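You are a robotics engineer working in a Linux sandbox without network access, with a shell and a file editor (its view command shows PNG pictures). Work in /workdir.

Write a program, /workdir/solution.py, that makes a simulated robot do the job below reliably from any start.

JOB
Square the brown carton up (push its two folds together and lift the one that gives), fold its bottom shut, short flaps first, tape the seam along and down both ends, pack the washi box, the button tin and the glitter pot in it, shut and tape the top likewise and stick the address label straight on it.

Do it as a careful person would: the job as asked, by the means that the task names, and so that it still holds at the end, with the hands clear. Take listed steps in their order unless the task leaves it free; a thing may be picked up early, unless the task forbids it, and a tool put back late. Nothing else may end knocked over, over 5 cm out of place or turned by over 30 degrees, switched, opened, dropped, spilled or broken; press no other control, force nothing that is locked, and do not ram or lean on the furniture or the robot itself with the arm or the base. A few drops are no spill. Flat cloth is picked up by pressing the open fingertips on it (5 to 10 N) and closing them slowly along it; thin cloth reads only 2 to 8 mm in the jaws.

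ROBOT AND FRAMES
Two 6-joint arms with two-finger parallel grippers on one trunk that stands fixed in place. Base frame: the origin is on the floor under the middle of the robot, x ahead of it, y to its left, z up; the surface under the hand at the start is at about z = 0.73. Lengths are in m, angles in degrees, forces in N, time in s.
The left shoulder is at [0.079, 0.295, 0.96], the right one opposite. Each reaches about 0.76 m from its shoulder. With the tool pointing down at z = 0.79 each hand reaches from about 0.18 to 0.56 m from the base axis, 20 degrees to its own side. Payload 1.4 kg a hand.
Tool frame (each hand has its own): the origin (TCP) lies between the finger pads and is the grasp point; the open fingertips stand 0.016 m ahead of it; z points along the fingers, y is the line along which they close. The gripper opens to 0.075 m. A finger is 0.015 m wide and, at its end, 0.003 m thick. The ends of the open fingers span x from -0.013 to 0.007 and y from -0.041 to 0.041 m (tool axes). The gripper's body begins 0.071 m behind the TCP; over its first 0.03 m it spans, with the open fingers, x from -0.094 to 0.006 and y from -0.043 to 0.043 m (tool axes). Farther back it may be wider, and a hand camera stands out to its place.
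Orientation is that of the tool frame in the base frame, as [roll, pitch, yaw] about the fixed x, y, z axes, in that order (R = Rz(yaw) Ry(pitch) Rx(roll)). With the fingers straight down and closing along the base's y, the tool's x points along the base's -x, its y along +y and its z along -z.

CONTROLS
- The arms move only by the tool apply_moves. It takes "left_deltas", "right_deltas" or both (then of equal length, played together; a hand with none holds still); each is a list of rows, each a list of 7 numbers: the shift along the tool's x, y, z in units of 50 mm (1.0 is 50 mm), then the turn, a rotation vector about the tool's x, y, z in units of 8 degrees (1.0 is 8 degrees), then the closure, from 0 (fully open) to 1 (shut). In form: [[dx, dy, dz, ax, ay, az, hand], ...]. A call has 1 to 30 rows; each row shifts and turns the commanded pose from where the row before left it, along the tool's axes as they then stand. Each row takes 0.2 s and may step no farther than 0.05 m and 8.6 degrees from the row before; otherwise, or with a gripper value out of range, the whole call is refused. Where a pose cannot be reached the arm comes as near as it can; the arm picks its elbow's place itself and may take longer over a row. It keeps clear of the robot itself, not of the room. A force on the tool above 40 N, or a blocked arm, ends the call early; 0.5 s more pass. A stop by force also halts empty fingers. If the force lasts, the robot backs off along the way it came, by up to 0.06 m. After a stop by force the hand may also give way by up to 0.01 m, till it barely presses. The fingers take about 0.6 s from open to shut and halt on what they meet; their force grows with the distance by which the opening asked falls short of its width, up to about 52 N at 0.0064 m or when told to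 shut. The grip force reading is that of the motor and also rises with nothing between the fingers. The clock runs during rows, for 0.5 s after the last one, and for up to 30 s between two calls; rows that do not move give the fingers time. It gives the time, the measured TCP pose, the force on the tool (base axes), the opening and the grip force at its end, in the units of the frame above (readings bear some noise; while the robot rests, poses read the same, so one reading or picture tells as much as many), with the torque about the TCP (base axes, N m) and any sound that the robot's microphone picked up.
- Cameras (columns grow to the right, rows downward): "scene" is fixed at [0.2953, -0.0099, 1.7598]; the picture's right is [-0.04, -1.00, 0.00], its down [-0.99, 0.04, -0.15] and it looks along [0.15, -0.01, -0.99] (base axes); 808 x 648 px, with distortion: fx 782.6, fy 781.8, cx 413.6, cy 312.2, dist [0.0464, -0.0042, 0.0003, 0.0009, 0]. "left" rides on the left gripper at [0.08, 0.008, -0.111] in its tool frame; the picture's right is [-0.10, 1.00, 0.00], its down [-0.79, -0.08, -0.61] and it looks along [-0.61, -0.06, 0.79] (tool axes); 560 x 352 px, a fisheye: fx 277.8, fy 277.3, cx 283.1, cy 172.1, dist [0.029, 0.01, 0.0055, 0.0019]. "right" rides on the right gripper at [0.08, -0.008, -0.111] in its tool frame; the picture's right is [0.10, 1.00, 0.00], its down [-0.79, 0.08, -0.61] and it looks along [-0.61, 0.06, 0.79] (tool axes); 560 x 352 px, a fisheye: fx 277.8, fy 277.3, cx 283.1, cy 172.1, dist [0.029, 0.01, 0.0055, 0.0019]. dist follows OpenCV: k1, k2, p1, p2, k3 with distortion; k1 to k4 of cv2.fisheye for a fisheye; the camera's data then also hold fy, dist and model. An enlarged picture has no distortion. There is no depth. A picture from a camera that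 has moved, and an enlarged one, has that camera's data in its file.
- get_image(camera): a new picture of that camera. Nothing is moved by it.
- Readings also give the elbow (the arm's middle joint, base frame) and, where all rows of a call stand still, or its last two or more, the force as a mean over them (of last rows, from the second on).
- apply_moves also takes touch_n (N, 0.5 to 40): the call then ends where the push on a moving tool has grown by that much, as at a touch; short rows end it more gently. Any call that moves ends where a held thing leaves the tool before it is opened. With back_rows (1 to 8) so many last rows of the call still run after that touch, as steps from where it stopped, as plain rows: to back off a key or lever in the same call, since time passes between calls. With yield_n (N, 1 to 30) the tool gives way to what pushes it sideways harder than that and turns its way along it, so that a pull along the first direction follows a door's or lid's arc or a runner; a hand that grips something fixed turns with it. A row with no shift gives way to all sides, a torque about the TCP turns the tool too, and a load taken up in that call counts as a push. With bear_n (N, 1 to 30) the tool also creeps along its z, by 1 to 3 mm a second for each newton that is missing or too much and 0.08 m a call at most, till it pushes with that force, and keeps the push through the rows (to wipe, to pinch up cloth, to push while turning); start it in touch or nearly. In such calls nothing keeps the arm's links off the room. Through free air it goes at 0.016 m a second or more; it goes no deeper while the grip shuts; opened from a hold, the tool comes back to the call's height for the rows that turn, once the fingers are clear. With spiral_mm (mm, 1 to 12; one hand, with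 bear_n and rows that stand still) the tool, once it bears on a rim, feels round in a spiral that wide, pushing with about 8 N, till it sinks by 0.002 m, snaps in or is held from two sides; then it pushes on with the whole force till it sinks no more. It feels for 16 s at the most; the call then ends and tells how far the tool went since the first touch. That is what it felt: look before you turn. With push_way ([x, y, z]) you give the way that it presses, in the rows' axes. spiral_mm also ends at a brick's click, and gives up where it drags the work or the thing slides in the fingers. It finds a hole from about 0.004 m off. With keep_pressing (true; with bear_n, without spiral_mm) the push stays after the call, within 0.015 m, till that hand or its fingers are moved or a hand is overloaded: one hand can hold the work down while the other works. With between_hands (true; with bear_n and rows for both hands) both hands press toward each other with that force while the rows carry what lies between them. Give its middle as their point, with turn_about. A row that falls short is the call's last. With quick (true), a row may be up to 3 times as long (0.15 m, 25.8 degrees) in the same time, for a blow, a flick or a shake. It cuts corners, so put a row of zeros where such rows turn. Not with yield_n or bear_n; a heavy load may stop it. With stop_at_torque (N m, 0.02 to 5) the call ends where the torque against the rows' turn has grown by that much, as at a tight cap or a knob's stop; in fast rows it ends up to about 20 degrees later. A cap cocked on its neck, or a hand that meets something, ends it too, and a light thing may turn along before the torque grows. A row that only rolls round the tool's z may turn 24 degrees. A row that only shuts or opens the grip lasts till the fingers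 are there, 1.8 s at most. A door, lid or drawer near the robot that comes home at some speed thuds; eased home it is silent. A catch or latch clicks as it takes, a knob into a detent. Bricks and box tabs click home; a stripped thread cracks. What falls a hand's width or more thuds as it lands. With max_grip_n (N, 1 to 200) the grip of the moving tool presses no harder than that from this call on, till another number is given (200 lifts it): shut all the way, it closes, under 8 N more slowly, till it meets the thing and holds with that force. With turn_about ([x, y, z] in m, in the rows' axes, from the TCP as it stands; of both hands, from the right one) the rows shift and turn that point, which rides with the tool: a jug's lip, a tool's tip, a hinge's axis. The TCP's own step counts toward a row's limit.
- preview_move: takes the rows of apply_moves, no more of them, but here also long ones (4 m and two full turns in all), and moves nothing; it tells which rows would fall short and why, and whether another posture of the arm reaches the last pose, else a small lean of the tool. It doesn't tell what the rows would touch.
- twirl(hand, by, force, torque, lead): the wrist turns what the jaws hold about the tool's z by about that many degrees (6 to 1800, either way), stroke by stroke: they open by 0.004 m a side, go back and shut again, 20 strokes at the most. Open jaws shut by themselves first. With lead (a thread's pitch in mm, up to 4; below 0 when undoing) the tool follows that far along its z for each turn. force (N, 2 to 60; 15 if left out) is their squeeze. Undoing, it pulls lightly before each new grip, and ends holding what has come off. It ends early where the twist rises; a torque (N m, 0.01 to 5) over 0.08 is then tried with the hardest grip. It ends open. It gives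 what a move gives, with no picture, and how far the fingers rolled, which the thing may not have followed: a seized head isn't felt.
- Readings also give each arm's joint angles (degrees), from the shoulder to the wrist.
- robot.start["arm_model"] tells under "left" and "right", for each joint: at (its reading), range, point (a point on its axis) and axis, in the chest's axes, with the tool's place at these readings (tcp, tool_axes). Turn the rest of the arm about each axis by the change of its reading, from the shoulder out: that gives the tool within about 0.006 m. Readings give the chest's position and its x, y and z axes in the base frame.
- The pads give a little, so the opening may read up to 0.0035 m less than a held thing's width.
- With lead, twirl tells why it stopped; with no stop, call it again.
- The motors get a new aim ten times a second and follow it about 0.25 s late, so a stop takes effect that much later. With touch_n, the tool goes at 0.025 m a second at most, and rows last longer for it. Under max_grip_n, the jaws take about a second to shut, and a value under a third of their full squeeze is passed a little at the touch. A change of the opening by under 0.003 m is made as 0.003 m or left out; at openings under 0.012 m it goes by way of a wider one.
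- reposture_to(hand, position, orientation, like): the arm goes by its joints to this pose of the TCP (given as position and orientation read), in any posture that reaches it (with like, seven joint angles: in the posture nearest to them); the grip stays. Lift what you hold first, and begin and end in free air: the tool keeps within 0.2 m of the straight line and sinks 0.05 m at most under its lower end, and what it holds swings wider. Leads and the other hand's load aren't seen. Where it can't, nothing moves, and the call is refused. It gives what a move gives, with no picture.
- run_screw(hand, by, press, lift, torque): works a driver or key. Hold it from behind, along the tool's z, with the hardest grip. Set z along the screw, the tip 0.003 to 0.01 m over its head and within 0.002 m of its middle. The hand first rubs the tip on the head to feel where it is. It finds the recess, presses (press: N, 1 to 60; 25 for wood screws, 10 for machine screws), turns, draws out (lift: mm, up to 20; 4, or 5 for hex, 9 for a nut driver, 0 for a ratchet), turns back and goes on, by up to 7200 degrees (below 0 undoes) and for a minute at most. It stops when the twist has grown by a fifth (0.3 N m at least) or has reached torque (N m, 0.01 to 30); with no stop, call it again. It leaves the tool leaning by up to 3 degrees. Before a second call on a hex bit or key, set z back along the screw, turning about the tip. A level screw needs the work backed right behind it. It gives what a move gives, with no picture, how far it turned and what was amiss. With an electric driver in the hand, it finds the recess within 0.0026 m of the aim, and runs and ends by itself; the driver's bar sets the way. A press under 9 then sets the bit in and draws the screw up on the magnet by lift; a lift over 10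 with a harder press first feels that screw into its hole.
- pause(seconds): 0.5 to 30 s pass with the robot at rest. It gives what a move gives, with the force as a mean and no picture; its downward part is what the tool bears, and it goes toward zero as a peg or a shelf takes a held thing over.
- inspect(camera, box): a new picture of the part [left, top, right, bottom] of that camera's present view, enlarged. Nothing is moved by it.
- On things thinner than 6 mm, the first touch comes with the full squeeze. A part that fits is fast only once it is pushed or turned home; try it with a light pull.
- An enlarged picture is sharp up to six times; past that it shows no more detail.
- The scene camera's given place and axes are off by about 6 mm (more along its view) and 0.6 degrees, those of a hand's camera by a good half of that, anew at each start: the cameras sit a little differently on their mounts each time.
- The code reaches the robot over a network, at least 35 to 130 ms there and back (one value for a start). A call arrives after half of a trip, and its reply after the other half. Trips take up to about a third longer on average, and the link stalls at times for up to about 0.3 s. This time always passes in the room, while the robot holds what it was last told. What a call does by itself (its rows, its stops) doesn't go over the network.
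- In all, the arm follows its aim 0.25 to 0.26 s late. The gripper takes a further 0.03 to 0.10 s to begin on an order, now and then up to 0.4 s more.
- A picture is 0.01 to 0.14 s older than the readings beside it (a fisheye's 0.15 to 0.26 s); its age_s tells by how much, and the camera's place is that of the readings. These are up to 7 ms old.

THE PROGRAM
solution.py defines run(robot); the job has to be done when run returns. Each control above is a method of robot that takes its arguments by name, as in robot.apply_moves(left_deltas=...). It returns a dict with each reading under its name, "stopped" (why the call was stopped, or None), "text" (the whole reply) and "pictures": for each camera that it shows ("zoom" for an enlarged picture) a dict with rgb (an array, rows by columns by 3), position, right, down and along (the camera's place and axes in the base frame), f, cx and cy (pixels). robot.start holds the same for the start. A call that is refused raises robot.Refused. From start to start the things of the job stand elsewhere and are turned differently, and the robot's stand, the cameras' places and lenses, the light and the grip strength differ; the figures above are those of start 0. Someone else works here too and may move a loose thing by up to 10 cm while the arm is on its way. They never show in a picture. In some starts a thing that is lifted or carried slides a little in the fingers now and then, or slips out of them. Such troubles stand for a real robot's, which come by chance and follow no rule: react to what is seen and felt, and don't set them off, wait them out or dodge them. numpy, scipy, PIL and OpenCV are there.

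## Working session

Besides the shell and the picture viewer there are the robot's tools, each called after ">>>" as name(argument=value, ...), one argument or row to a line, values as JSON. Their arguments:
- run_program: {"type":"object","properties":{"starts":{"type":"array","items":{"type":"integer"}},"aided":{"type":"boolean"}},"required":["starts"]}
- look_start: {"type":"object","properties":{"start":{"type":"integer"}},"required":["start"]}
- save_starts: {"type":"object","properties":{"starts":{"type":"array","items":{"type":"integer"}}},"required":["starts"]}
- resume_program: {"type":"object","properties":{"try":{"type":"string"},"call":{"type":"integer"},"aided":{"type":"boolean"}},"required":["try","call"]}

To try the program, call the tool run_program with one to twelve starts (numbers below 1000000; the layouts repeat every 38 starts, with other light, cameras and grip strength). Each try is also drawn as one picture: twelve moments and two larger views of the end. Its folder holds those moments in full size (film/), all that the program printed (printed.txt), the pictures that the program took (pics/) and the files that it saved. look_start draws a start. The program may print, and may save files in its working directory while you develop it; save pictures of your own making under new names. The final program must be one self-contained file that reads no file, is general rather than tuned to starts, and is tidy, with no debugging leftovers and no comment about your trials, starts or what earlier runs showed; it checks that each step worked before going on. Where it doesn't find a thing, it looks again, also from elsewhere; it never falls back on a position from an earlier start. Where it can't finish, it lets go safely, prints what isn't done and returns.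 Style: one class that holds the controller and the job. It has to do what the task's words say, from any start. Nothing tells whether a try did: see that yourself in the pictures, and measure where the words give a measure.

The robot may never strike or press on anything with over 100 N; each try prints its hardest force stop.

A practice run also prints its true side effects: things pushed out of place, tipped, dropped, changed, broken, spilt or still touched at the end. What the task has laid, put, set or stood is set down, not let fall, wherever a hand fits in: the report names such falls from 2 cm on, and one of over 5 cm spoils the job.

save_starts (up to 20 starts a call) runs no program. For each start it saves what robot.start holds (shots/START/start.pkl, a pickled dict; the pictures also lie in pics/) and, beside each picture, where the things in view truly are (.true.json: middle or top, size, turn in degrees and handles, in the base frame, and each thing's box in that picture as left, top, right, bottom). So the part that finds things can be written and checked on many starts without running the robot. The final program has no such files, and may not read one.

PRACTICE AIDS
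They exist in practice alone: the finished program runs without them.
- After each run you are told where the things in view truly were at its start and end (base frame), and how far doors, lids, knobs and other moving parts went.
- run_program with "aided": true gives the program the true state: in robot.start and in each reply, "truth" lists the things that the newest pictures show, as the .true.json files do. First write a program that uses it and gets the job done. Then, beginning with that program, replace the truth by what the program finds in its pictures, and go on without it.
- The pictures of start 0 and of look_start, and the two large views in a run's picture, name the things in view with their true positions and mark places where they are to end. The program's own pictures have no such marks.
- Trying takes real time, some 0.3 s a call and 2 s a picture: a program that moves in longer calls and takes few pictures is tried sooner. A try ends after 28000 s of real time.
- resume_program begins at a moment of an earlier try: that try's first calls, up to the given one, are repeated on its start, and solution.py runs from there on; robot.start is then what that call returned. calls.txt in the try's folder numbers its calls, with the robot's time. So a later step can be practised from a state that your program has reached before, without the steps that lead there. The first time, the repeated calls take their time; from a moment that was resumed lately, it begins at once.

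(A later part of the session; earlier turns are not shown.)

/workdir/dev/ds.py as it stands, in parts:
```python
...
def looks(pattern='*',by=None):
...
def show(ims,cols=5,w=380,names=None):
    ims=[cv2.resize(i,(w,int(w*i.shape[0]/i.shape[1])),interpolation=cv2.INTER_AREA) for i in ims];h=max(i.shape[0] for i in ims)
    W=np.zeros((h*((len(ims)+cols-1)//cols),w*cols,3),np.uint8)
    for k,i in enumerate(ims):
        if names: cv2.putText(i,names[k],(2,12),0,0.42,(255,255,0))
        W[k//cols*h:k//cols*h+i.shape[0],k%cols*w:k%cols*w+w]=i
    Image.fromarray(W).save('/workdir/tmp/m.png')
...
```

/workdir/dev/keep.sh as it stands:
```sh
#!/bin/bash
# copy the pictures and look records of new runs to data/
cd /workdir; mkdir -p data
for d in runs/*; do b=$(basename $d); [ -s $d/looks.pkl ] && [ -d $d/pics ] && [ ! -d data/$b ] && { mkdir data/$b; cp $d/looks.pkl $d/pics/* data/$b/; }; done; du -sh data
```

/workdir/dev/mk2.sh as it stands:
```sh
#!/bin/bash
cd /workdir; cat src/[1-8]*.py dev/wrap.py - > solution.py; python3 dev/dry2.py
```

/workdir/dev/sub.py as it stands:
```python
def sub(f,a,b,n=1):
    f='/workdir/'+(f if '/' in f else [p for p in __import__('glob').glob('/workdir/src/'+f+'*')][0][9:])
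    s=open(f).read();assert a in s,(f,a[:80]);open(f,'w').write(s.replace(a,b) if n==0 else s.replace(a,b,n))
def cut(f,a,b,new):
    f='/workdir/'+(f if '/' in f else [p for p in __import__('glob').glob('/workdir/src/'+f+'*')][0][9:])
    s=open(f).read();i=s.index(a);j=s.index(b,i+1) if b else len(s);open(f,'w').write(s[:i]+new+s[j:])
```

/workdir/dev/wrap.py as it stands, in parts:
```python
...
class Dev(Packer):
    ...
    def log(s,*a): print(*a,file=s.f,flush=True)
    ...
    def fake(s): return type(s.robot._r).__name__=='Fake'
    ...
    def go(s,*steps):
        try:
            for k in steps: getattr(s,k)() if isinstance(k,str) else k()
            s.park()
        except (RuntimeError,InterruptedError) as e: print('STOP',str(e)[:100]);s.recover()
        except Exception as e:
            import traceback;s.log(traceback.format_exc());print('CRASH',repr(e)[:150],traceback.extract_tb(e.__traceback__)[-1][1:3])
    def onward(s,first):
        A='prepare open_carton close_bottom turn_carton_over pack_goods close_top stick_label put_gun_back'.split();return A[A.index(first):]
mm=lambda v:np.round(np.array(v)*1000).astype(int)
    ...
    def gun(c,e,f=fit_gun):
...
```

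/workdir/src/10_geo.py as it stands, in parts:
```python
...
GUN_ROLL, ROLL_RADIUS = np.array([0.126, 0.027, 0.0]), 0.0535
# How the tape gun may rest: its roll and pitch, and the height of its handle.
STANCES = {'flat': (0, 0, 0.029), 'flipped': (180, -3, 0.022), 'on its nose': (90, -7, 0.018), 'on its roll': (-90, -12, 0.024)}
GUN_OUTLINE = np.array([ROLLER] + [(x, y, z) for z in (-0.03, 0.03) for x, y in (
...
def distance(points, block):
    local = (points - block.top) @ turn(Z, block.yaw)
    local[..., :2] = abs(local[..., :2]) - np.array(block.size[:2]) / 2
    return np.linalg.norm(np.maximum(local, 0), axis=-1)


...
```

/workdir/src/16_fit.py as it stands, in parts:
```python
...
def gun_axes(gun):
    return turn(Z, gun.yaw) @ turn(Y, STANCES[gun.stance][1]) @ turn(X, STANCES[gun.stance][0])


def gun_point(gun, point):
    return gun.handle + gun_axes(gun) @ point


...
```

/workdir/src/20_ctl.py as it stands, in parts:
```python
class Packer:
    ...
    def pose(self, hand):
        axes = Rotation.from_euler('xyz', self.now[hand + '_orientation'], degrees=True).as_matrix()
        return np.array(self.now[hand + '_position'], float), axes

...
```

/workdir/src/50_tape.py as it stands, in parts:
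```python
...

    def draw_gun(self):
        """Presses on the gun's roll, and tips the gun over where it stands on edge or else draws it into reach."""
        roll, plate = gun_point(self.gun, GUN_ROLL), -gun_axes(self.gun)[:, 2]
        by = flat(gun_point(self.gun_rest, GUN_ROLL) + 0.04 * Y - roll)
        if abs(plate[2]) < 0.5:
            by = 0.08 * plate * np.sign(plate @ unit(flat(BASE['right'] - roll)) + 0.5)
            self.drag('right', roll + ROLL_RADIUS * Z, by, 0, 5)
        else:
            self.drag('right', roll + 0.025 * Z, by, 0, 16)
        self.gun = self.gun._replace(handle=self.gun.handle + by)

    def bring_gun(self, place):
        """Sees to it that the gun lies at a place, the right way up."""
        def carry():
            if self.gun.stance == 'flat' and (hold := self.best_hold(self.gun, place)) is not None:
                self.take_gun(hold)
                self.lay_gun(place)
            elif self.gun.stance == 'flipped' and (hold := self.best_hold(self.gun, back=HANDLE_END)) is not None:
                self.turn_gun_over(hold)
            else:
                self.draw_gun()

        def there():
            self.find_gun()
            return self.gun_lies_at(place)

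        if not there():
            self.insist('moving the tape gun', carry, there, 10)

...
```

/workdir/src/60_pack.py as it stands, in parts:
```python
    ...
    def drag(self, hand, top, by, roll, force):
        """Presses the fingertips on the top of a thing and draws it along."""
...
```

>>> run_program(
  starts=[0,9,15],
  aided=true,
)

```text
start 0: the program ran to its end; ended at 561 s after 296 calls; force stops 0; side effects: none; picture: runs/090_start0/film.png
truly, at the start (base frame, m): brown carton middle [0.472, -0.069, 0.732], turned -83.0 degrees; washi box middle [0.386, 0.161, 0.75], turned -55.0 degrees; brown carton inside top [0.43, -0.075, 0.813], turned -83.0 degrees; button tin middle [0.426, 0.249, 0.752], turned -42.0 degrees; glitter pot middle [0.481, 0.178, 0.761], turned -52.0 degrees; address label middle [0.546, 0.285, 0.811], turned -52.0 degrees; brown carton left bottom flap middle [0.384, -0.05, 0.738], turned to 0.0 degrees (shut 90.0, open 0.0); brown carton front bottom flap middle [0.384, -0.081, 0.732], turned to 0.0 degrees (shut 90.0, open 0.0); brown carton left wall middle [0.468, -0.04, 0.738], turned to 2.0 degrees (shut 90.0, open 0.0); card mat middle [0.489, 0.241, 0.733], turned -52.0 degrees; brown carton back bottom flap middle [0.404, -0.239, 0.741], turned to 0.0 degrees (shut 90.0, open 0.0); brown carton back wall middle [0.492, -0.228, 0.741], turned to 178.0 degrees (shut 90.0, open 0.0); label feeder middle [0.566, 0.301, 0.773], turned -52.0 degrees; brown carton left top flap middle [0.553, -0.029, 0.738], turned to 0.0 degrees (shut 90.0, open 0.0); brown carton front top flap middle [0.56, -0.058, 0.732], turned to 0.0 degrees (shut 90.0, open 0.0); brown carton back top flap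 middle [0.581, -0.217, 0.741], turned to 0.0 degrees (shut 90.0, open 0.0)
truly, at the end (base frame, m): brown carton middle [0.384, -0.17, 0.859], turned -74.0 degrees; washi box middle [0.386, 0.161, 0.75], turned -55.0 degrees; brown carton inside top [0.463, -0.147, 0.901], turned -74.0 degrees; button tin middle [0.426, 0.249, 0.752], turned -42.0 degrees; glitter pot middle [0.481, 0.178, 0.761], turned -52.0 degrees; address label middle [0.546, 0.285, 0.811], turned -52.0 degrees; card mat middle [0.489, 0.241, 0.733], turned -52.0 degrees; label feeder middle [0.566, 0.301, 0.773], turned -52.0 degrees; brown carton left wall middle [0.431, -0.04, 0.859], turned to 89.7 degrees (shut 90.0, open 0.0); brown carton left bottom flap middle [0.443, -0.079, 0.905], turned to 87.5 degrees (shut 90.0, open 0.0)
truly, parts that move: brown carton left bottom flap turns from 90 (shut) to 0 (open) degrees: 0 at the start, 0 to 119.7 on the way, 87.5 at the end; brown carton front bottom flap turns from 90 (shut) to 0 (open) degrees: 0 at the start, 0 to 90.3 on the way, 52.5 at the end; brown carton left wall turns from 90 (shut) to 0 (open) degrees: 2 at the start, 2 to 135 on the way, 89.7 at the end; brown carton back bottom flap turns from 90 (shut) to 0 (open) degrees: 0 at the start, -11.3 to 90.3 on the way, 52.8 at the end; brown carton back wall turns from 90 (shut) to 0 (open) degrees: 178 at the start, 45 to 178 on the way, 90.3 at the end; brown carton left top flap turns from 90 (shut) to 0 (open) degrees: 0 at the start, 0 to 0 on the way, -0 at the end; brown carton front top flap turns from 90 (shut) to 0 (open) degrees: 0 at the start, -11.6 to 1.6 on the way, -0.2 at the end; brown carton back top flap turns from 90 (shut) to 0 (open) degrees: 0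 at the start, 0 to 6.7 on the way, 1.4 at the end
STOP moving the tape gun did not work

start 9: the program ran to its end; ended at 516 s after 279 calls; force stops 0; side effects: none; picture: runs/090_start9/film.png
truly, at the start (base frame, m): brown carton middle [0.483, -0.172, 0.732], turned -89.0 degrees; washi box middle [0.441, 0.184, 0.75], turned -113.0 degrees; brown carton inside top [0.441, -0.172, 0.813], turned -89.0 degrees; button tin middle [0.536, 0.198, 0.752], turned -100.0 degrees; glitter pot middle [0.505, 0.113, 0.761], turned -110.0 degrees; address label middle [0.631, 0.116, 0.811], turned -110.0 degrees; brown carton left bottom flap middle [0.398, -0.142, 0.738], turned to 0.0 degrees (shut 90.0, open 0.0); brown carton front bottom flap middle [0.395, -0.172, 0.732], turned to 0.0 degrees (shut 90.0, open 0.0); brown carton left wall middle [0.483, -0.142, 0.738], turned to 2.0 degrees (shut 90.0, open 0.0); brown carton back bottom flap middle [0.396, -0.332, 0.741], turned to 0.0 degrees (shut 90.0, open 0.0); card mat middle [0.563, 0.14, 0.733], turned -110.0 degrees; brown carton left top flap middle [0.568, -0.141, 0.738], turned to 0.0 degrees (shut 90.0, open 0.0); brown carton back wall middle [0.485, -0.332, 0.741], turned to 178.0 degrees (shut 90.0, open 0.0); brown carton front top flap middle [0.572, -0.171, 0.732], turned to 0.0 degrees (shut 90.0, open 0.0); label feeder middle [0.655, 0.107, 0.773], turned -110.0 degrees; brown carton back top flap middle [0.574, -0.331, 0.741], turned to 0.0 degrees (shut 90.0, open 0.0)
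truly, at the end (base frame, m): brown carton middle [0.394, -0.191, 0.859], turned -73.0 degrees; washi box middle [0.441, 0.184, 0.75], turned -113.0 degrees; brown carton inside top [0.472, -0.166, 0.901], turned -73.0 degrees; button tin middle [0.536, 0.198, 0.752], turned -100.0 degrees; glitter pot middle [0.505, 0.113, 0.761], turned -110.0 degrees; address label middle [0.631, 0.116, 0.811], turned -110.0 degrees; brown carton left wall middle [0.439, -0.061, 0.859], turned to 88.9 degrees (shut 90.0, open 0.0)
truly, parts that move: brown carton left bottom flap turns from 90 (shut) to 0 (open) degrees: 0 at the start, 0 to 105.1 on the way, 88.1 at the end; brown carton front bottom flap turns from 90 (shut) to 0 (open) degrees: 0 at the start, -5.1 to 90.3 on the way, 52.6 at the end; brown carton left wall turns from 90 (shut) to 0 (open) degrees: 2 at the start, 2 to 132.3 on the way, 88.9 at the end; brown carton back bottom flap turns from 90 (shut) to 0 (open) degrees: 0 at the start, -21.9 to 90.3 on the way, 52.9 at the end; brown carton left top flap turns from 90 (shut) to 0 (open) degrees: 0 at the start, 0 to 0 on the way, 0 at the end; brown carton back wall turns from 90 (shut) to 0 (open) degrees: 178 at the start, 47.7 to 178 on the way, 91.1 at the end; brown carton front top flap turns from 90 (shut) to 0 (open) degrees: 0 at the start, -3.3 to 1.2 on the way, -0.5 at the end; brown carton back top flap turns from 90 (shut) to 0 (open) degrees: 0 at the start, 0 to 7.7 on the way, 1.2 at the end
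STOP moving the tape gun did not work

start 15: the program ran to its end; ended at 961 s after 499 calls; force stops 10, the hardest at 77 N; side effects: none; picture: runs/090_start15/film.png
truly, at the start (base frame, m): brown carton middle [0.434, -0.145, 0.732], turned -90.0 degrees; washi box middle [0.461, 0.101, 0.75], turned -81.0 degrees; brown carton inside top [0.391, -0.145, 0.813], turned -90.0 degrees; button tin middle [0.535, 0.163, 0.752], turned -68.0 degrees; glitter pot middle [0.553, 0.075, 0.761], turned -78.0 degrees; address label middle [0.658, 0.143, 0.811], turned -78.0 degrees; brown carton left bottom flap middle [0.349, -0.115, 0.738], turned to 0.0 degrees (shut 90.0, open 0.0); brown carton front bottom flap middle [0.345, -0.145, 0.732], turned to 0.0 degrees (shut 90.0, open 0.0); brown carton back bottom flap middle [0.345, -0.305, 0.741], turned to 0.0 degrees (shut 90.0, open 0.0); brown carton left wall middle [0.434, -0.115, 0.738], turned to 2.0 degrees (shut 90.0, open 0.0); brown carton right bottom flap middle [0.349, -0.335, 0.735], turned to -0.0 degrees (shut 90.0, open 0.0); brown carton back wall middle [0.434, -0.305, 0.741], turned to 178.0 degrees (shut 90.0, open 0.0); brown carton right wall middle [0.434, -0.335, 0.735], turned to 2.0 degrees (shut 90.0, open 0.0); brown carton left top flap middle [0.518, -0.115, 0.738], turned to 0.0 degrees (shut 90.0, open 0.0); brown carton front top flap middle [0.522, -0.145, 0.732], turned to 0.0 degrees (shut 90.0, open 0.0); brown carton back top flap middle [0.522, -0.305, 0.741], turned to 0.0 degrees (shut 90.0, open 0.0)
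truly, at the end (base frame, m): brown carton middle [0.375, -0.167, 0.859], turned -73.0 degrees; washi box middle [0.461, 0.101, 0.75], turned -81.0 degrees; brown carton inside top [0.453, -0.143, 0.901], turned -73.0 degrees; button tin middle [0.535, 0.163, 0.752], turned -68.0 degrees; glitter pot middle [0.553, 0.075, 0.761], turned -78.0 degrees; address label middle [0.658, 0.143, 0.811], turned -78.0 degrees; brown carton left wall middle [0.421, -0.036, 0.859], turned to 90.2 degrees (shut 90.0, open 0.0); brown carton left bottom flap middle [0.433, -0.075, 0.903], turned to 90.0 degrees (shut 90.0, open 0.0)
truly, parts that move: brown carton left bottom flap turns from 90 (shut) to 0 (open) degrees: 0 at the start, 0 to 119.5 on the way, 90 at the end; brown carton front bottom flap turns from 90 (shut) to 0 (open) degrees: 0 at the start, -1.5 to 90.4 on the way, 90.3 at the end; brown carton back bottom flap turns from 90 (shut) to 0 (open) degrees: 0 at the start, -18.7 to 90.3 on the way, 90.3 at the end; brown carton left wall turns from 90 (shut) to 0 (open) degrees: 2 at the start, 2 to 135 on the way, 90.2 at the end; brown carton right bottom flap turns from 90 (shut) to 0 (open) degrees: -0 at the start, -0 to 121.2 on the way, 90 at the end; brown carton back wall turns from 90 (shut) to 0 (open) degrees: 178 at the start, 45 to 178 on the way, 89.8 at the end; brown carton right wall turns from 90 (shut) to 0 (open) degrees: 2 at the start, 2 to 135 on the way, 90.2 at the end; brown carton left top flap turns from 90 (shut) to 0 (open) degrees: 0 at the start, 0 to 1.8 on the way, 1.3 at the end
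STOP moving the tape gun did not work
```

```bash
cd /workdir && dev/keep.sh; dev/drops 090 | cut -c1-260
```

```text
1.1G	data
== 090_start0

DROP at [466 -584 830] roller [59 -336 -45];DRAG;

== 090_start15

DROP at [441 -554 862] roller [9 -224 -41];
DROP at [502 -486 912] roller [-22 -167 -105]; on its roll [520 -600] 77 err [14 17 -8] -17 90; CHEAT; on its roll [506 -626] 89 err [0 -9 -8] -5 90;DRAG; on its roll [512 -629] 88 err [6 -10 -8] -7 90; on its roll [506 -625] 90 err [0 -6 -8] -5 90;DRAG; flipp
DROP at [462 -529 885] roller [-4 -186 -50];DRAG;
DROP at [460 -222 1078] roller [-12 33 -2]; None; None true [474 -274 911] 110.0 90; CHEAT; on its roll [591 -277] 79 err [117 -3 -157] -31 90; CHEAT;408 758 travel:mo r [436 -141 1014] e [4 19 140] [6 -6 0] F [-4 0 7] o 0 m ; trouble moving the tape stopped i

== 090_start9

DROP at [502 -569 848] roller [52 -258 -34];DRAG;
```

```bash
cd /workdir && for s in 0 9; do dev/sm 090_start$s "^ (DROP|gun)" | grep -A5 DROP | head -6;  dev/sm 090_start$s "^ (DROP|gun)" | tail -1; done; dev/sm 090_start15 "^ (DROP|gun)|drag:tr|turn_gun_:sw" | grep -A7 "DROP at \[4[46]" | head -24 | cut -c1-70; cat > tmp/a.py <<'E'
exec(open('/workdir/dev/ds.py').read())
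ims=[];N=[]
D=[d for d in looks('090_start15') if d['cam']=='right' and d['T'].get('red tape gun',{}).get('tilt',0)==90]
for d in [D[1]]+[x for x in D if x['n']>390][:2]: ims.append(d['camera']['rgb']);N.append(d['name']);print(d['T']['red tape gun'])
show(ims,3,440,N)
E
OMP_NUM_THREADS=1 python3 tmp/a.py
```

```text
 DROP at [466 -584 830] roller [59 -336 -45]
 gun flat [498 -685] 63 err [-5 1 0] 0 0
 gun flat [507 -692] 64 err [4 -6 0] 1 0
 gun flat [483 -678] 65 err [-2 -3 0] 1 0
 gun flat [481 -678] 64 err [-2 -4 0] 1 0
 gun flat [482 -676] 65 err [-3 -3 0] 0 0
 gun flat [501 -686] 62 err [6 -7 0] 2 0
 DROP at [502 -569 848] roller [52 -258 -34]
 gun flat [535 -650] 65 err [12 -6 0] 2 0
 gun flat [543 -648] 64 err [20 -4 0] 1 0
 gun flat [495 -661] 67 err [8 -7 0] 1 0
 gun flat [493 -662] 67 err [6 -8 0] 1 0
 gun flat [493 -661] 67 err [7 -7 0] 1 0
 gun flat [491 -661] 67 err [6 -8 0] 1 0
 DROP at [441 -554 862] roller [9 -224 -41]
 gun flat [464 -640] 58 err [-5 -1 0] -5 0
 gun flat [468 -635] 60 err [-1 4 0] -3 0
 gun flat [470 -633] 60 err [1 6 0] -3 0
 gun flat [317 -642] 22 err [3 2 0] -2 0
 gun flat [322 -644] 21 err [8 0 0] -3 0
 DROP at [502 -486 912] roller [-22 -167 -105]
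 gun on its roll [520 -600] 77 err [14 17 -8] -17 90
--
 DROP at [462 -529 885] roller [-4 -186 -50]
 gun flat [540 -626] 74 err [-9 -7 0] -5 0
 gun flat [549 -622] 77 err [0 -3 0] -2 0
330 624 drag:tr r [556 -496 814] e [5 -3 0] [0 -1 0] F [-8 2 0] o 0 m 
 gun flat [419 -653] 68 err [1 2 0] -2 0
 gun flat [417 -649] 68 err [-1 6 0] -2 0
 gun flat [305 -649] 23 err [3 4 0] -2 0
 gun flat [311 -651] 22 err [9 2 0] -3 0
 DROP at [460 -222 1078] roller [-12 33 -2]
 gun None
 gun None true [474 -274 911] 110.0 90
 gun CHEAT
 gun on its roll [591 -277] 79 err [117 -3 -157] -31 90
 gun CHEAT
 gun on its roll [602 -276] 77 err [121 -5 -157] -32 90
{'name': 'red tape gun', 'centre': [0.499, -0.524, 0.779], 'size': [0.307, 0.125, 0.058], 'yaw': 94.0, 'tilt': 90, 'foot_top_z': [0.666, 0.893], 'handles': [[0.506, -0.617, 0.762]]}
{'name': 'red tape gun', 'centre': [0.444, -0.192, 0.95], 'size': [0.307, 0.125, 0.058], 'yaw': 110.0, 'tilt': 90, 'foot_top_z': [0.812, 1.088], 'handles': [[0.474, -0.274, 0.911]]}
{'name': 'red tape gun', 'centre': [0.444, -0.192, 0.95], 'size': [0.307, 0.125, 0.058], 'yaw': 110.0, 'tilt': 90, 'foot_top_z': [0.812, 1.088], 'handles': [[0.474, -0.274, 0.911]]}
```

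View /workdir/tmp/m.png

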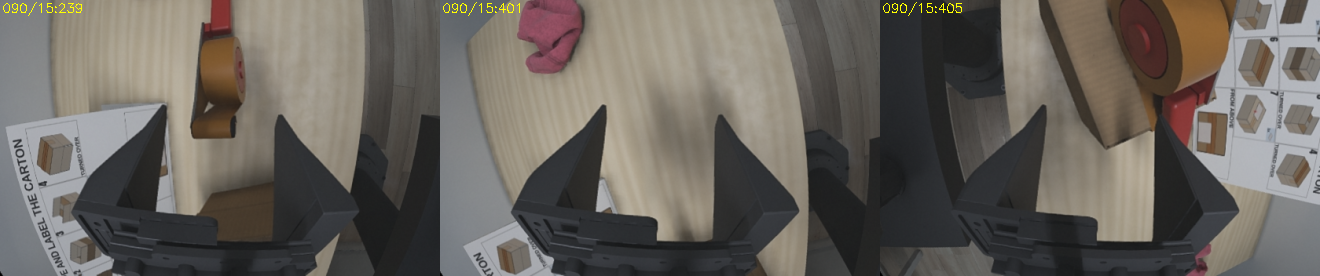

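```bash
cd /workdir && cat > tmp/e.py <<'E'
exec(open('/workdir/dev/sub.py').read())
sub('10',"(-90, -12, 0.024)","(-90, -20, 0.032)")
cut('50','    def draw_gun(','    def bring_gun(','''    def draw_gun(self):
        """Presses on the gun's roll, and tips the gun over where it stands on edge or else draws it into reach."""
        roll, plate = gun_point(self.gun, GUN_ROLL), -gun_axes(self.gun)[:, 2]
        if abs(plate[2]) < 0.5:
            by = 0.08 * plate * (1 if roll[0] + 0.15 * plate[0] > self.edge and distance(roll + 0.12 * plate, self.things['leaflet']) else -1)
            self.drag('right', roll + ROLL_RADIUS * Z, by, 0, 5)
        else:
            by = np.array([max(0.36 - self.gun.handle[0], self.edge + 0.08 - roll[0]), -0.6 - self.gun.handle[1], 0])
            self.drag('right', roll + 0.025 * Z, by, 0, 16)
        self.gun = self.gun._replace(handle=self.gun.handle + by)

''')
E
python3 tmp/e.py; cat > tmp/drop.py <<'E'
class Drop(Dev):
    drop_in=None;_last_dropped=0
    def arm(s,hand,n):
        s.drop_in=None
        if s._last_dropped<(2 if s.hold is not None else 1) and not s.fake(): s.drop_in=int(s._rng.integers(2,n));s.drop_hand=hand;s._last_dropped+=1
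        else: s._last_dropped=0
    def take_gun(s,h): Dev.take_gun(s,h);s.arm('right',26)
    def take(s,hand,*a):
        r=Dev.take(s,hand,*a)
        if r: s.arm(hand,32)
        return r
    def grip(s,*a,**k): s.drop_in=None;Dev.grip(s,*a,**k)
    def recover(s): s.drop_in=None;Dev.recover(s)
    def play(s,poses,**k):
        if s.drop_in is not None and s.drop_hand in poses:
            h=s.drop_hand;n=len(poses[h])
            if n>=s.drop_in:
                Dev.play(s,{h:poses[h][:s.drop_in]});s.drop_in=None
                s.closure[h]=1-(s.now[h+'_opening']+.007)/.075;Dev.play(s,{h:[s.aim[h]]*8});s.goal[h]=s.aim[h];s.hold=None
                s.log('      DROP at',h,mm(s.pose(h)[0]),mm(s.now[h+'_opening']))
                raise InterruptedError('dropped')
            s.drop_in-=n
        Dev.play(s,poses,**k)
def run(robot):
    b=Drop(robot);b._rng=np.random.default_rng(int(abs(robot.start['right_position'][0])*1e4));b.go(*b.onward('prepare'))
E
dev/mk2.sh < tmp/drop.py | tail -1
```

```text
dry ok 251 calls 511 s
```

```bash
cd /workdir && ls && ls src dev tmp | head -150 && wc -l src/* && cat tmp/drop.py && cat tmp/full.py
```

```text
__pycache__
data
dev
pics
runs
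shots
solution.py
src
src_ctx9
start0
tmp
dev:
aik.py
bc.py
bg.py
bt.py
cam.py
caps.py
drops
dry.py
dry2.py
ds.py
edges.json
geo.py
keep.sh
kin.py
lay.py
lg
lg2
lib0.py
lib1.py
mk.sh
mk2.sh
mont.py
roll.py
sm
sub.py
wrap.py
wrap_ctx9.py

src:
10_geo.py
15_vis.py
16_fit.py
20_ctl.py
30_see.py
40_carton.py
50_tape.py
60_pack.py
70_label.py
80_job.py

tmp:
16_old.py
a.py
b.py
drop.py
e.py
edge.py
full.py
keep.py
lab.py
layouts.pkl
log.txt
looks.pkl
m.png
m0.png
m1.png
main.py
plan.py
r.py
r2.py
reach.py
s1.py
s2.py
s3.py
src_ctx7
state.pkl
t.py
tab.py
  215 src/10_geo.py
   63 src/15_vis.py
  279 src/16_fit.py
  120 src/20_ctl.py
  127 src/30_see.py
  244 src/40_carton.py
  192 src/50_tape.py
  171 src/60_pack.py
  119 src/70_label.py
  129 src/80_job.py
 1659 total
class Drop(Dev):
    drop_in=None;_last_dropped=0
    def arm(s,hand,n):
        s.drop_in=None
        if s._last_dropped<(2 if s.hold is not None else 1) and not s.fake(): s.drop_in=int(s._rng.integers(2,n));s.drop_hand=hand;s._last_dropped+=1
        else: s._last_dropped=0
    def take_gun(s,h): Dev.take_gun(s,h);s.arm('right',26)
    def take(s,hand,*a):
        r=Dev.take(s,hand,*a)
        if r: s.arm(hand,32)
        return r
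    def grip(s,*a,**k): s.drop_in=None;Dev.grip(s,*a,**k)
    def recover(s): s.drop_in=None;Dev.recover(s)
    def play(s,poses,**k):
        if s.drop_in is not None and s.drop_hand in poses:
            h=s.drop_hand;n=len(poses[h])
            if n>=s.drop_in:
                Dev.play(s,{h:poses[h][:s.drop_in]});s.drop_in=None
                s.closure[h]=1-(s.now[h+'_opening']+.007)/.075;Dev.play(s,{h:[s.aim[h]]*8});s.goal[h]=s.aim[h];s.hold=None
                s.log('      DROP at',h,mm(s.pose(h)[0]),mm(s.now[h+'_opening']))
                raise InterruptedError('dropped')
            s.drop_in-=n
        Dev.play(s,poses,**k)
def run(robot):
    b=Drop(robot);b._rng=np.random.default_rng(int(abs(robot.start['right_position'][0])*1e4));b.go(*b.onward('prepare'))
def run(robot):
    b=Dev(robot);b.work()
```

```bash
cd /workdir && cat src/10_geo.py src/20_ctl.py
```

```text
"""Squares up, closes, packs, tapes and labels a carton with two arms."""
from collections import namedtuple
from itertools import product

import cv2
import numpy as np
from scipy import ndimage, optimize
from scipy.spatial.transform import Rotation

X, Y, Z = np.eye(3)
DOWN = np.diag([-1.0, 1.0, -1.0])
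HANDS = ('left', 'right')
SIDE = {'left': 1, 'right': -1}
BASE = {hand: np.array([0.06, 0.3 * SIDE[hand], 0.96]) for hand in HANDS}
OPEN, SHUT = 0.0, 1.0
JOINT_RANGE = np.array([[-148, 173], [-88, 118], [2, 175], [-88, 88], [2, 178], [-118, 118]])
STIFFNESS = np.array([300, 300, 300, 25, 14, 12])
FINGERTIP = 0.016

TABLE = 0.73
HALF_LENGTH, HALF_WIDTH, WALL, FLAP, CARD = 0.1134, 0.0833, 0.096, 0.08, 0.0035
HEADING = 15
ROLLER, ROLLER_RADIUS = np.array([0.231, -0.034, 0.0]), 0.012
GUN_GRIP, GUN_MIDDLE, GUN_WEIGHT = np.array([0.035, 0.0, -0.007]), np.array([0.11, 0.012, 0.0]), 4.9
MAT, FLOOR = TABLE + 0.006, TABLE + 0.008
GOODS = {'washi box': (0.1, 0.046, 0.028), 'button tin': (0.052, 0.052, 0.032), 'glitter pot': (0.042, 0.042, 0.05)}
SLOTS = {'washi box': (-0.032, -0.032, 0), 'button tin': (-0.028, 0.064, -20), 'glitter pot': (0.03, -0.006, 0)}
HANDLE_WIDTH, HANDLE_END = 0.022, 0.065
LABEL_HEIGHT, LABEL_OFFSET = TABLE + 0.081, 0.036
LABEL = 0.076, 0.114, 0
GUN_ROLL, ROLL_RADIUS = np.array([0.126, 0.027, 0.0]), 0.0535
# How the tape gun may rest: its roll and pitch, and the height of its handle.
STANCES = {'flat': (0, 0, 0.029), 'flipped': (180, -3, 0.022), 'on its nose': (90, -7, 0.018), 'on its roll': (-90, -20, 0.032)}
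GUN_OUTLINE = np.array([ROLLER] + [(x, y, z) for z in (-0.03, 0.03) for x, y in (
    (-0.062, 0), (0.1, 0.078), (0.15, 0.078), (0.245, -0.03), (0.235, -0.047))])
GUN_PLATE = np.array([(x, y, -0.027) for x, y in ((0.048, -0.015), (0.048, 0.04), (0.155, 0.044), (0.241, -0.027), (0.232, -0.037))])
FINGERS = np.array([(x, side * y, z) for side in (1, -1) for x, y, z in (
    (0.007, 0.003, 0.016), (-0.006, 0.003, 0.016), (0.01, 0.009, -0.015), (0.012, 0.016, -0.05), (-0.066, 0.008, -0.05))])
LYING, UPENDED, UPRIGHT = TABLE, TABLE + 0.177, TABLE + 0.097


def unit(vector):
    return np.asarray(vector, float) / np.linalg.norm(vector)


def sin(degrees):
    return np.sin(np.radians(degrees))


def cos(degrees):
    return np.cos(np.radians(degrees))


def wrap(degrees, period=360):
    return (degrees + period / 2) % period - period / 2


def flat(vector):
    return vector * np.array([1, 1, 0])


def bearing(vector):
    return np.degrees(np.arctan2(vector[1], vector[0]))


def turn(axis, degrees):
    x, y, z = unit(axis)
    cross = np.array([[0, -z, y], [z, 0, -x], [-y, x, 0]])
    return np.eye(3) + sin(degrees) * cross + (1 - cos(degrees)) * cross @ cross


def turn_vector(axes):
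    return Rotation.from_matrix(axes).as_rotvec(degrees=True)


def axes_from(z, x):
    z = unit(z)
    x = unit(x - z * (x @ z))
    return np.column_stack([x, np.cross(z, x), z])


def tip(point, axes):
    """The tool pose that puts the fingertips at a point."""
    return np.asarray(point, float) - FINGERTIP * axes[:, 2], axes


def leaning(hand, sideways, forward, yaw=0):
    """Tool axes with the fingers down, tilted toward the other hand and away from the robot."""
    return turn(Z, yaw) @ turn(X, -SIDE[hand] * sideways) @ turn(Y, -forward) @ DOWN


def slanting(hand, slope, forward, yaw):
    """Tool axes with the fingers sloping down toward the other hand, closing level, the camera on top."""
    return turn(Z, yaw) @ turn(Y, -forward) @ turn(X, -SIDE[hand] * (90 - slope)) @ turn(Z, -90 * -SIDE[hand]) @ DOWN


def joints(hand, position, axes):
    """Joint angles for a tool pose, and the arm's stretch (over 1: out of reach)."""
    mirror = -SIDE[hand]
    wrist = position - axes @ [0.044, 0, 0.1664] - BASE[hand]
    heading = bearing(wrist)
    local = turn(Z, -heading) @ axes
    pitch, yaw = np.arctan2(-local[2, 2], local[0, 2]), np.arcsin(np.clip(local[1, 2], -1, 1))
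    out = np.hypot(*wrist[:2]) - 0.02 - 0.074 * np.cos(pitch)
    up = wrist[2] + 0.074 * np.sin(pitch)
    upper, fore, span = 0.264, 0.25224, np.hypot(out, up)
    shoulder = np.arctan2(out, up) - np.arccos(np.clip((upper**2 + span**2 - fore**2) / (2 * upper * span), -1, 1))
    elbow = np.pi + 0.24018 - np.arccos(np.clip((upper**2 + fore**2 - span**2) / (2 * upper * fore), -1, 1))
    back = np.array([np.sin(pitch), 0, np.cos(pitch)]) @ local
    roll = np.arctan2(back[1], -back[0])
    rest = np.degrees([shoulder, elbow, pitch - shoulder - elbow + np.pi / 2, np.pi / 2 - mirror * yaw, mirror * roll])
    return np.r_[mirror * heading, rest], span / (upper + fore)


def tool_pose(hand, angles):
    """The tool pose for joint angles."""
    mirror = -SIDE[hand]
    heading, shoulder, elbow, bend, yaw, roll = angles
    forearm = shoulder + elbow - 13.761
    arm = turn(Z, mirror * heading)
    link = arm @ turn(Y, shoulder + elbow + bend - 90)
    axes = link @ turn(Z, mirror * (90 - yaw)) @ axes_from(X, -Z) @ turn(Z, mirror * roll)
    wrist = arm @ (0.02 * X + 0.264 * turn(Y, shoulder) @ Z + 0.25224 * turn(Y, forearm) @ Z) + 0.074 * link @ X
    return wrist + BASE[hand] + axes @ [0.044, 0, 0.1664], axes


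def margin(hand, position, axes):
    """How far a pose lies inside the arm's reach, in about degrees."""
    angles, stretch = joints(hand, position, axes)
    return min((angles - JOINT_RANGE[:, 0]).min(), (JOINT_RANGE[:, 1] - angles).min(), (1 - stretch) * 500)


def pressing(hand, point, roll):
    """The steepest pose in which the fingertips reach down on a point."""
    poses = [tip(point, leaning(hand, 0, lean, bearing(point - BASE[hand])) @ turn(Z, roll)) for lean in range(10, 66, 5)]
    return next((pose for pose in poses if min(margin(hand, pose[0] + up * Z, pose[1]) for up in (-0.01, 0.04)) > 5), poses[-1])


NUDGES = [turn(axis, by) for axis in (X, Y, Z, X + Y, X - Y, X + Z, X - Z, Y + Z, Y - Z) for by in (2, -2)]


def eased(hand, position, axes, pivot):
    """The pose, tilted about a point of the tool as far as is needed to reach it, or else one near it."""
    point = position + axes @ pivot
    for _ in range(30):
        if margin(hand, point - axes @ pivot, axes) >= 2:
            break
        axes = max((nudge @ axes for nudge in NUDGES), key=lambda a: margin(hand, point - a @ pivot, a))
    position = point - axes @ pivot
    if margin(hand, position, axes) > 0:
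        return position, axes
    return tool_pose(hand, np.clip(joints(hand, position, axes)[0], JOINT_RANGE[:, 0] + [2, 2, 22, 2, 2, 2], JOINT_RANGE[:, 1] - 2))


def pushing(hand, position, axes, forces):
    """The aim at which the soft arm, at this pose, exerts the forces, each given with its point on the tool."""
    angles = joints(hand, position, axes)[0]
    poses = [tool_pose(hand, angles + step) for step in np.vstack([np.zeros(6), np.eye(6)])]
    torque = np.zeros(6)
    for point, force in forces:
        places = np.array([p + a @ point for p, a in poses])
        torque += np.degrees(places[1:] - places[0]) @ force
    if not torque.any():
        return position, axes
    return tool_pose(hand, np.clip(angles + np.degrees(torque / STIFFNESS), *(JOINT_RANGE + [1, -1]).T))


# An upright box: the middle of its top, its turn, and its length, width and height.
Block = namedtuple('Block', 'top yaw size')

# The resting tape gun: the middle of its handle, its turn, and its stance.
Gun = namedtuple('Gun', 'handle yaw stance')

# The open hand as balls in the tool's axes: x, y, z and radius. The first eight are the fingers.
HAND_BALLS = np.array([(x, side * y, z, radius) for x, y, z, radius in (
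    (-0.003, 0.038, 0.012, 0.007), (0, 0.038, -0.02, 0.008), (-0.025, 0.038, -0.012, 0.008), (-0.05, 0.038, -0.036, 0.008),
    (-0.08, 0.036, -0.064, 0.01), (-0.08, 0.03, -0.088, 0.016), (-0.008, 0.03, -0.088, 0.016), (-0.044, 0.01, -0.125, 0.04),
    (-0.044, 0.01, -0.17, 0.04), (0.04, 0, -0.122, 0.01), (0.088, 0.005, -0.12, 0.02)) for side in (1, -1)])


def distance(points, block):
    local = (points - block.top) @ turn(Z, block.yaw)
    local[..., :2] = abs(local[..., :2]) - np.array(block.size[:2]) / 2
    return np.linalg.norm(np.maximum(local, 0), axis=-1)


def balls(position, axes, closure=OPEN):
    centres = HAND_BALLS[:, :3].copy()
    centres[:8, 1] *= 1 - 0.9 * closure
    return position + centres @ axes.T


def swept(hand, start, end, count):
    """Poses on the way between two sets of joint angles, raised at the shoulder where the hand would dip."""
    way = np.linspace(start, end, count + 1)
    lowest = np.array([balls(*tool_pose(hand, angles))[:, 2].min() for angles in way])
    way[:, 1] -= 150 * np.maximum(np.linspace(lowest[0], lowest[-1], count + 1) - lowest, 0)
    return [tool_pose(hand, angles) for angles in way[1:]]


def gap(pose, other):
    """The least gap between two hands."""
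    apart = np.linalg.norm(balls(*pose)[:, None] - balls(*other), axis=-1)
    return (apart - HAND_BALLS[:, 3] - HAND_BALLS[:, 3:]).min()


def clearance(position, axes, blocks, closure=OPEN):
    """The least gap between the hand and the blocks or the mat."""
    points, radii = balls(position, axes, closure), HAND_BALLS[:, 3]
    return min((points[:, 2] - MAT - radii)[6:].min(), *((distance(points, block) - radii).min() for block in blocks))


PARKED = {hand: tip(BASE[hand] + 0.08 * Z + radius * turn(Z, heading) @ X, leaning(hand, 0, 35, heading))
          for hand, heading, radius in (('left', -3, 0.22), ('right', -100, 0.3))}
CARRYING_HOLD, TAPING_HOLD = turn(Y, -25) @ DOWN, turn(Y, -20) @ turn(Z, 180) @ DOWN


class Packer:
    """Drives both arms through the job. A move that is stopped raises InterruptedError,
    and a step that cannot be finished RuntimeError."""

    def __init__(self, robot):
        self.robot = robot
        self.now = robot.start
        self.aim = {hand: self.pose(hand) for hand in HANDS}
        self.closure = {hand: OPEN for hand in HANDS}
        self.goal = dict(self.aim)
        self.sag = {hand: (np.zeros(3), np.eye(3)) for hand in HANDS}
        self.push = {hand: np.zeros(3) for hand in HANDS}
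        self.pivot = {hand: FINGERTIP * Z for hand in HANDS}
        self.load = {hand: (np.zeros(3), np.zeros(3)) for hand in HANDS}
        self.hold = self.gun_home = None
        self.things, self.wood = {}, {}
        self.eye_error = np.zeros(3)
        self.track = self.steer = 0

    # Moving

    def pose(self, hand):
        axes = Rotation.from_euler('xyz', self.now[hand + '_orientation'], degrees=True).as_matrix()
        return np.array(self.now[hand + '_position'], float), axes

    def tip_of(self, hand):
        position, axes = self.pose(hand)
        return position + axes @ self.pivot[hand]

    def play(self, poses, **limits):
        count = max(map(len, poses.values()))
        for first in range(0, count, 30):
            deltas = {}
            for hand, way in poses.items():
                rows = deltas[hand + '_deltas'] = []
                for position, axes in way[first:first + 30]:
                    at, facing = self.aim[hand]
                    rows.append([*(facing.T @ (position - at) / 0.05).tolist(),
                                 *(turn_vector(facing.T @ axes) / 8).tolist(), float(self.closure[hand])])
                    self.aim[hand] = position, axes
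            self.now = self.robot.apply_moves(**deltas, **limits)
            if self.now['stopped'] or any(' hand out' in key for key in self.now):
                for hand in poses:
                    self.aim[hand] = self.goal[hand] = self.pose(hand)
                raise InterruptedError(self.now['stopped'] or 'a pose was out of reach')

    def move(self, step=0.03, degrees=7, **ways):
        """Takes each named hand straight through a pose or a list of poses, in step with the other.

        A pose may carry a third item, the force with which the hand pushes from there on."""
        ways = {hand: way if isinstance(way, list) else [way] for hand, way in ways.items()}
        poses = {hand: [self.aim[hand]] for hand in ways}
        for index in range(max(map(len, ways.values()))):
            legs = {}
            for hand, way in ways.items():
                position, axes, *push = way[min(index, len(way) - 1)]
                self.push[hand] = push[0] if push else self.push[hand]
                self.goal[hand] = position, axes = eased(hand, position, axes, self.pivot[hand])
                droop, twist = self.sag[hand]
                position, axes = eased(hand, position + droop, twist @ axes, self.pivot[hand])
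                position, axes = pushing(hand, position, axes, [(self.pivot[hand], self.push[hand]), self.load[hand]])
                at, facing = poses[hand][-1]
                legs[hand] = at, facing, position - at, turn_vector(facing.T @ axes)
            count = max(1, *(int(np.ceil(max(np.linalg.norm(shift) / step, np.linalg.norm(roll) / degrees) - 1e-6))
                             for _, _, shift, roll in legs.values()))
            for hand, (at, facing, shift, roll) in legs.items():
                poses[hand] += [(at + part * shift, facing @ Rotation.from_rotvec(part * roll, degrees=True).as_matrix())
                                for part in np.arange(1, count + 1) / count]
        self.play({hand: way[1:] for hand, way in poses.items()})

    def swing(self, **goals):
        """Takes each named hand to a pose by its joints, through free air."""
        ends = {}
        for hand, goal in goals.items():
            self.sag[hand], self.push[hand] = (np.zeros(3), np.eye(3)), np.zeros(3)
            self.goal[hand] = eased(hand, *goal[:2], self.pivot[hand])
            end = pushing(hand, *self.goal[hand], [self.load[hand]])
            ends[hand] = np.clip(joints(hand, *self.aim[hand])[0], *JOINT_RANGE.T), joints(hand, *end)[0]
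        for count in range(1, 200):
            poses = {hand: [self.aim[hand]] + swept(hand, *ends[hand], count) for hand in ends}
            if all(np.linalg.norm(p[0] - q[0]) < 0.045 and np.linalg.norm(turn_vector(p[1].T @ q[1])) < 8.3
                   for way in poses.values() for p, q in zip(way, way[1:])):
                break
        self.play({hand: way[1:] for hand, way in poses.items()})

    def shift(self, step=0.03, **shifts):
        self.move(step, **{hand: (self.goal[hand][0] + by, self.goal[hand][1]) for hand, by in shifts.items()})

    def lift(self, height, *hands):
        """Ends the hands' push and raises them."""
        self.push.update({hand: np.zeros(3) for hand in hands})
        self.shift(**{hand: height * Z for hand in hands})

    def lag(self, hand):
        """How far the working point is off its goal."""
        position, axes = self.goal[hand]
        return self.tip_of(hand) - position - axes @ self.pivot[hand]

    def trim(self, *hands):
        """Measures how far the soft arms hang off their goal in free air, and allows for it from here on."""
        for hand in hands:
            (position, axes), (wanted, facing), (droop, twist) = self.pose(hand), self.goal[hand], self.sag[hand]
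            self.sag[hand] = droop + 0.8 * (wanted - position), twist @ Rotation.from_rotvec(
                0.8 * turn_vector(facing @ axes.T), degrees=True).as_matrix()
        self.move(**{hand: self.goal[hand] for hand in hands})

    def grip(self, force=200, **closures):
        self.closure.update(closures)
        self.play({hand: [self.aim[hand]] for hand in closures}, max_grip_n=force)

    def wait(self, seconds):
        self.now = self.robot.pause(seconds=seconds)

    def park(self, *hands):
        """Takes the hands up and aside, out of the scene camera's view."""
        away = {hand: PARKED[hand] for hand in hands or HANDS if np.linalg.norm(self.goal[hand][0] - PARKED[hand][0]) > 0.001}
        if away:
            self.swing(**away)
```

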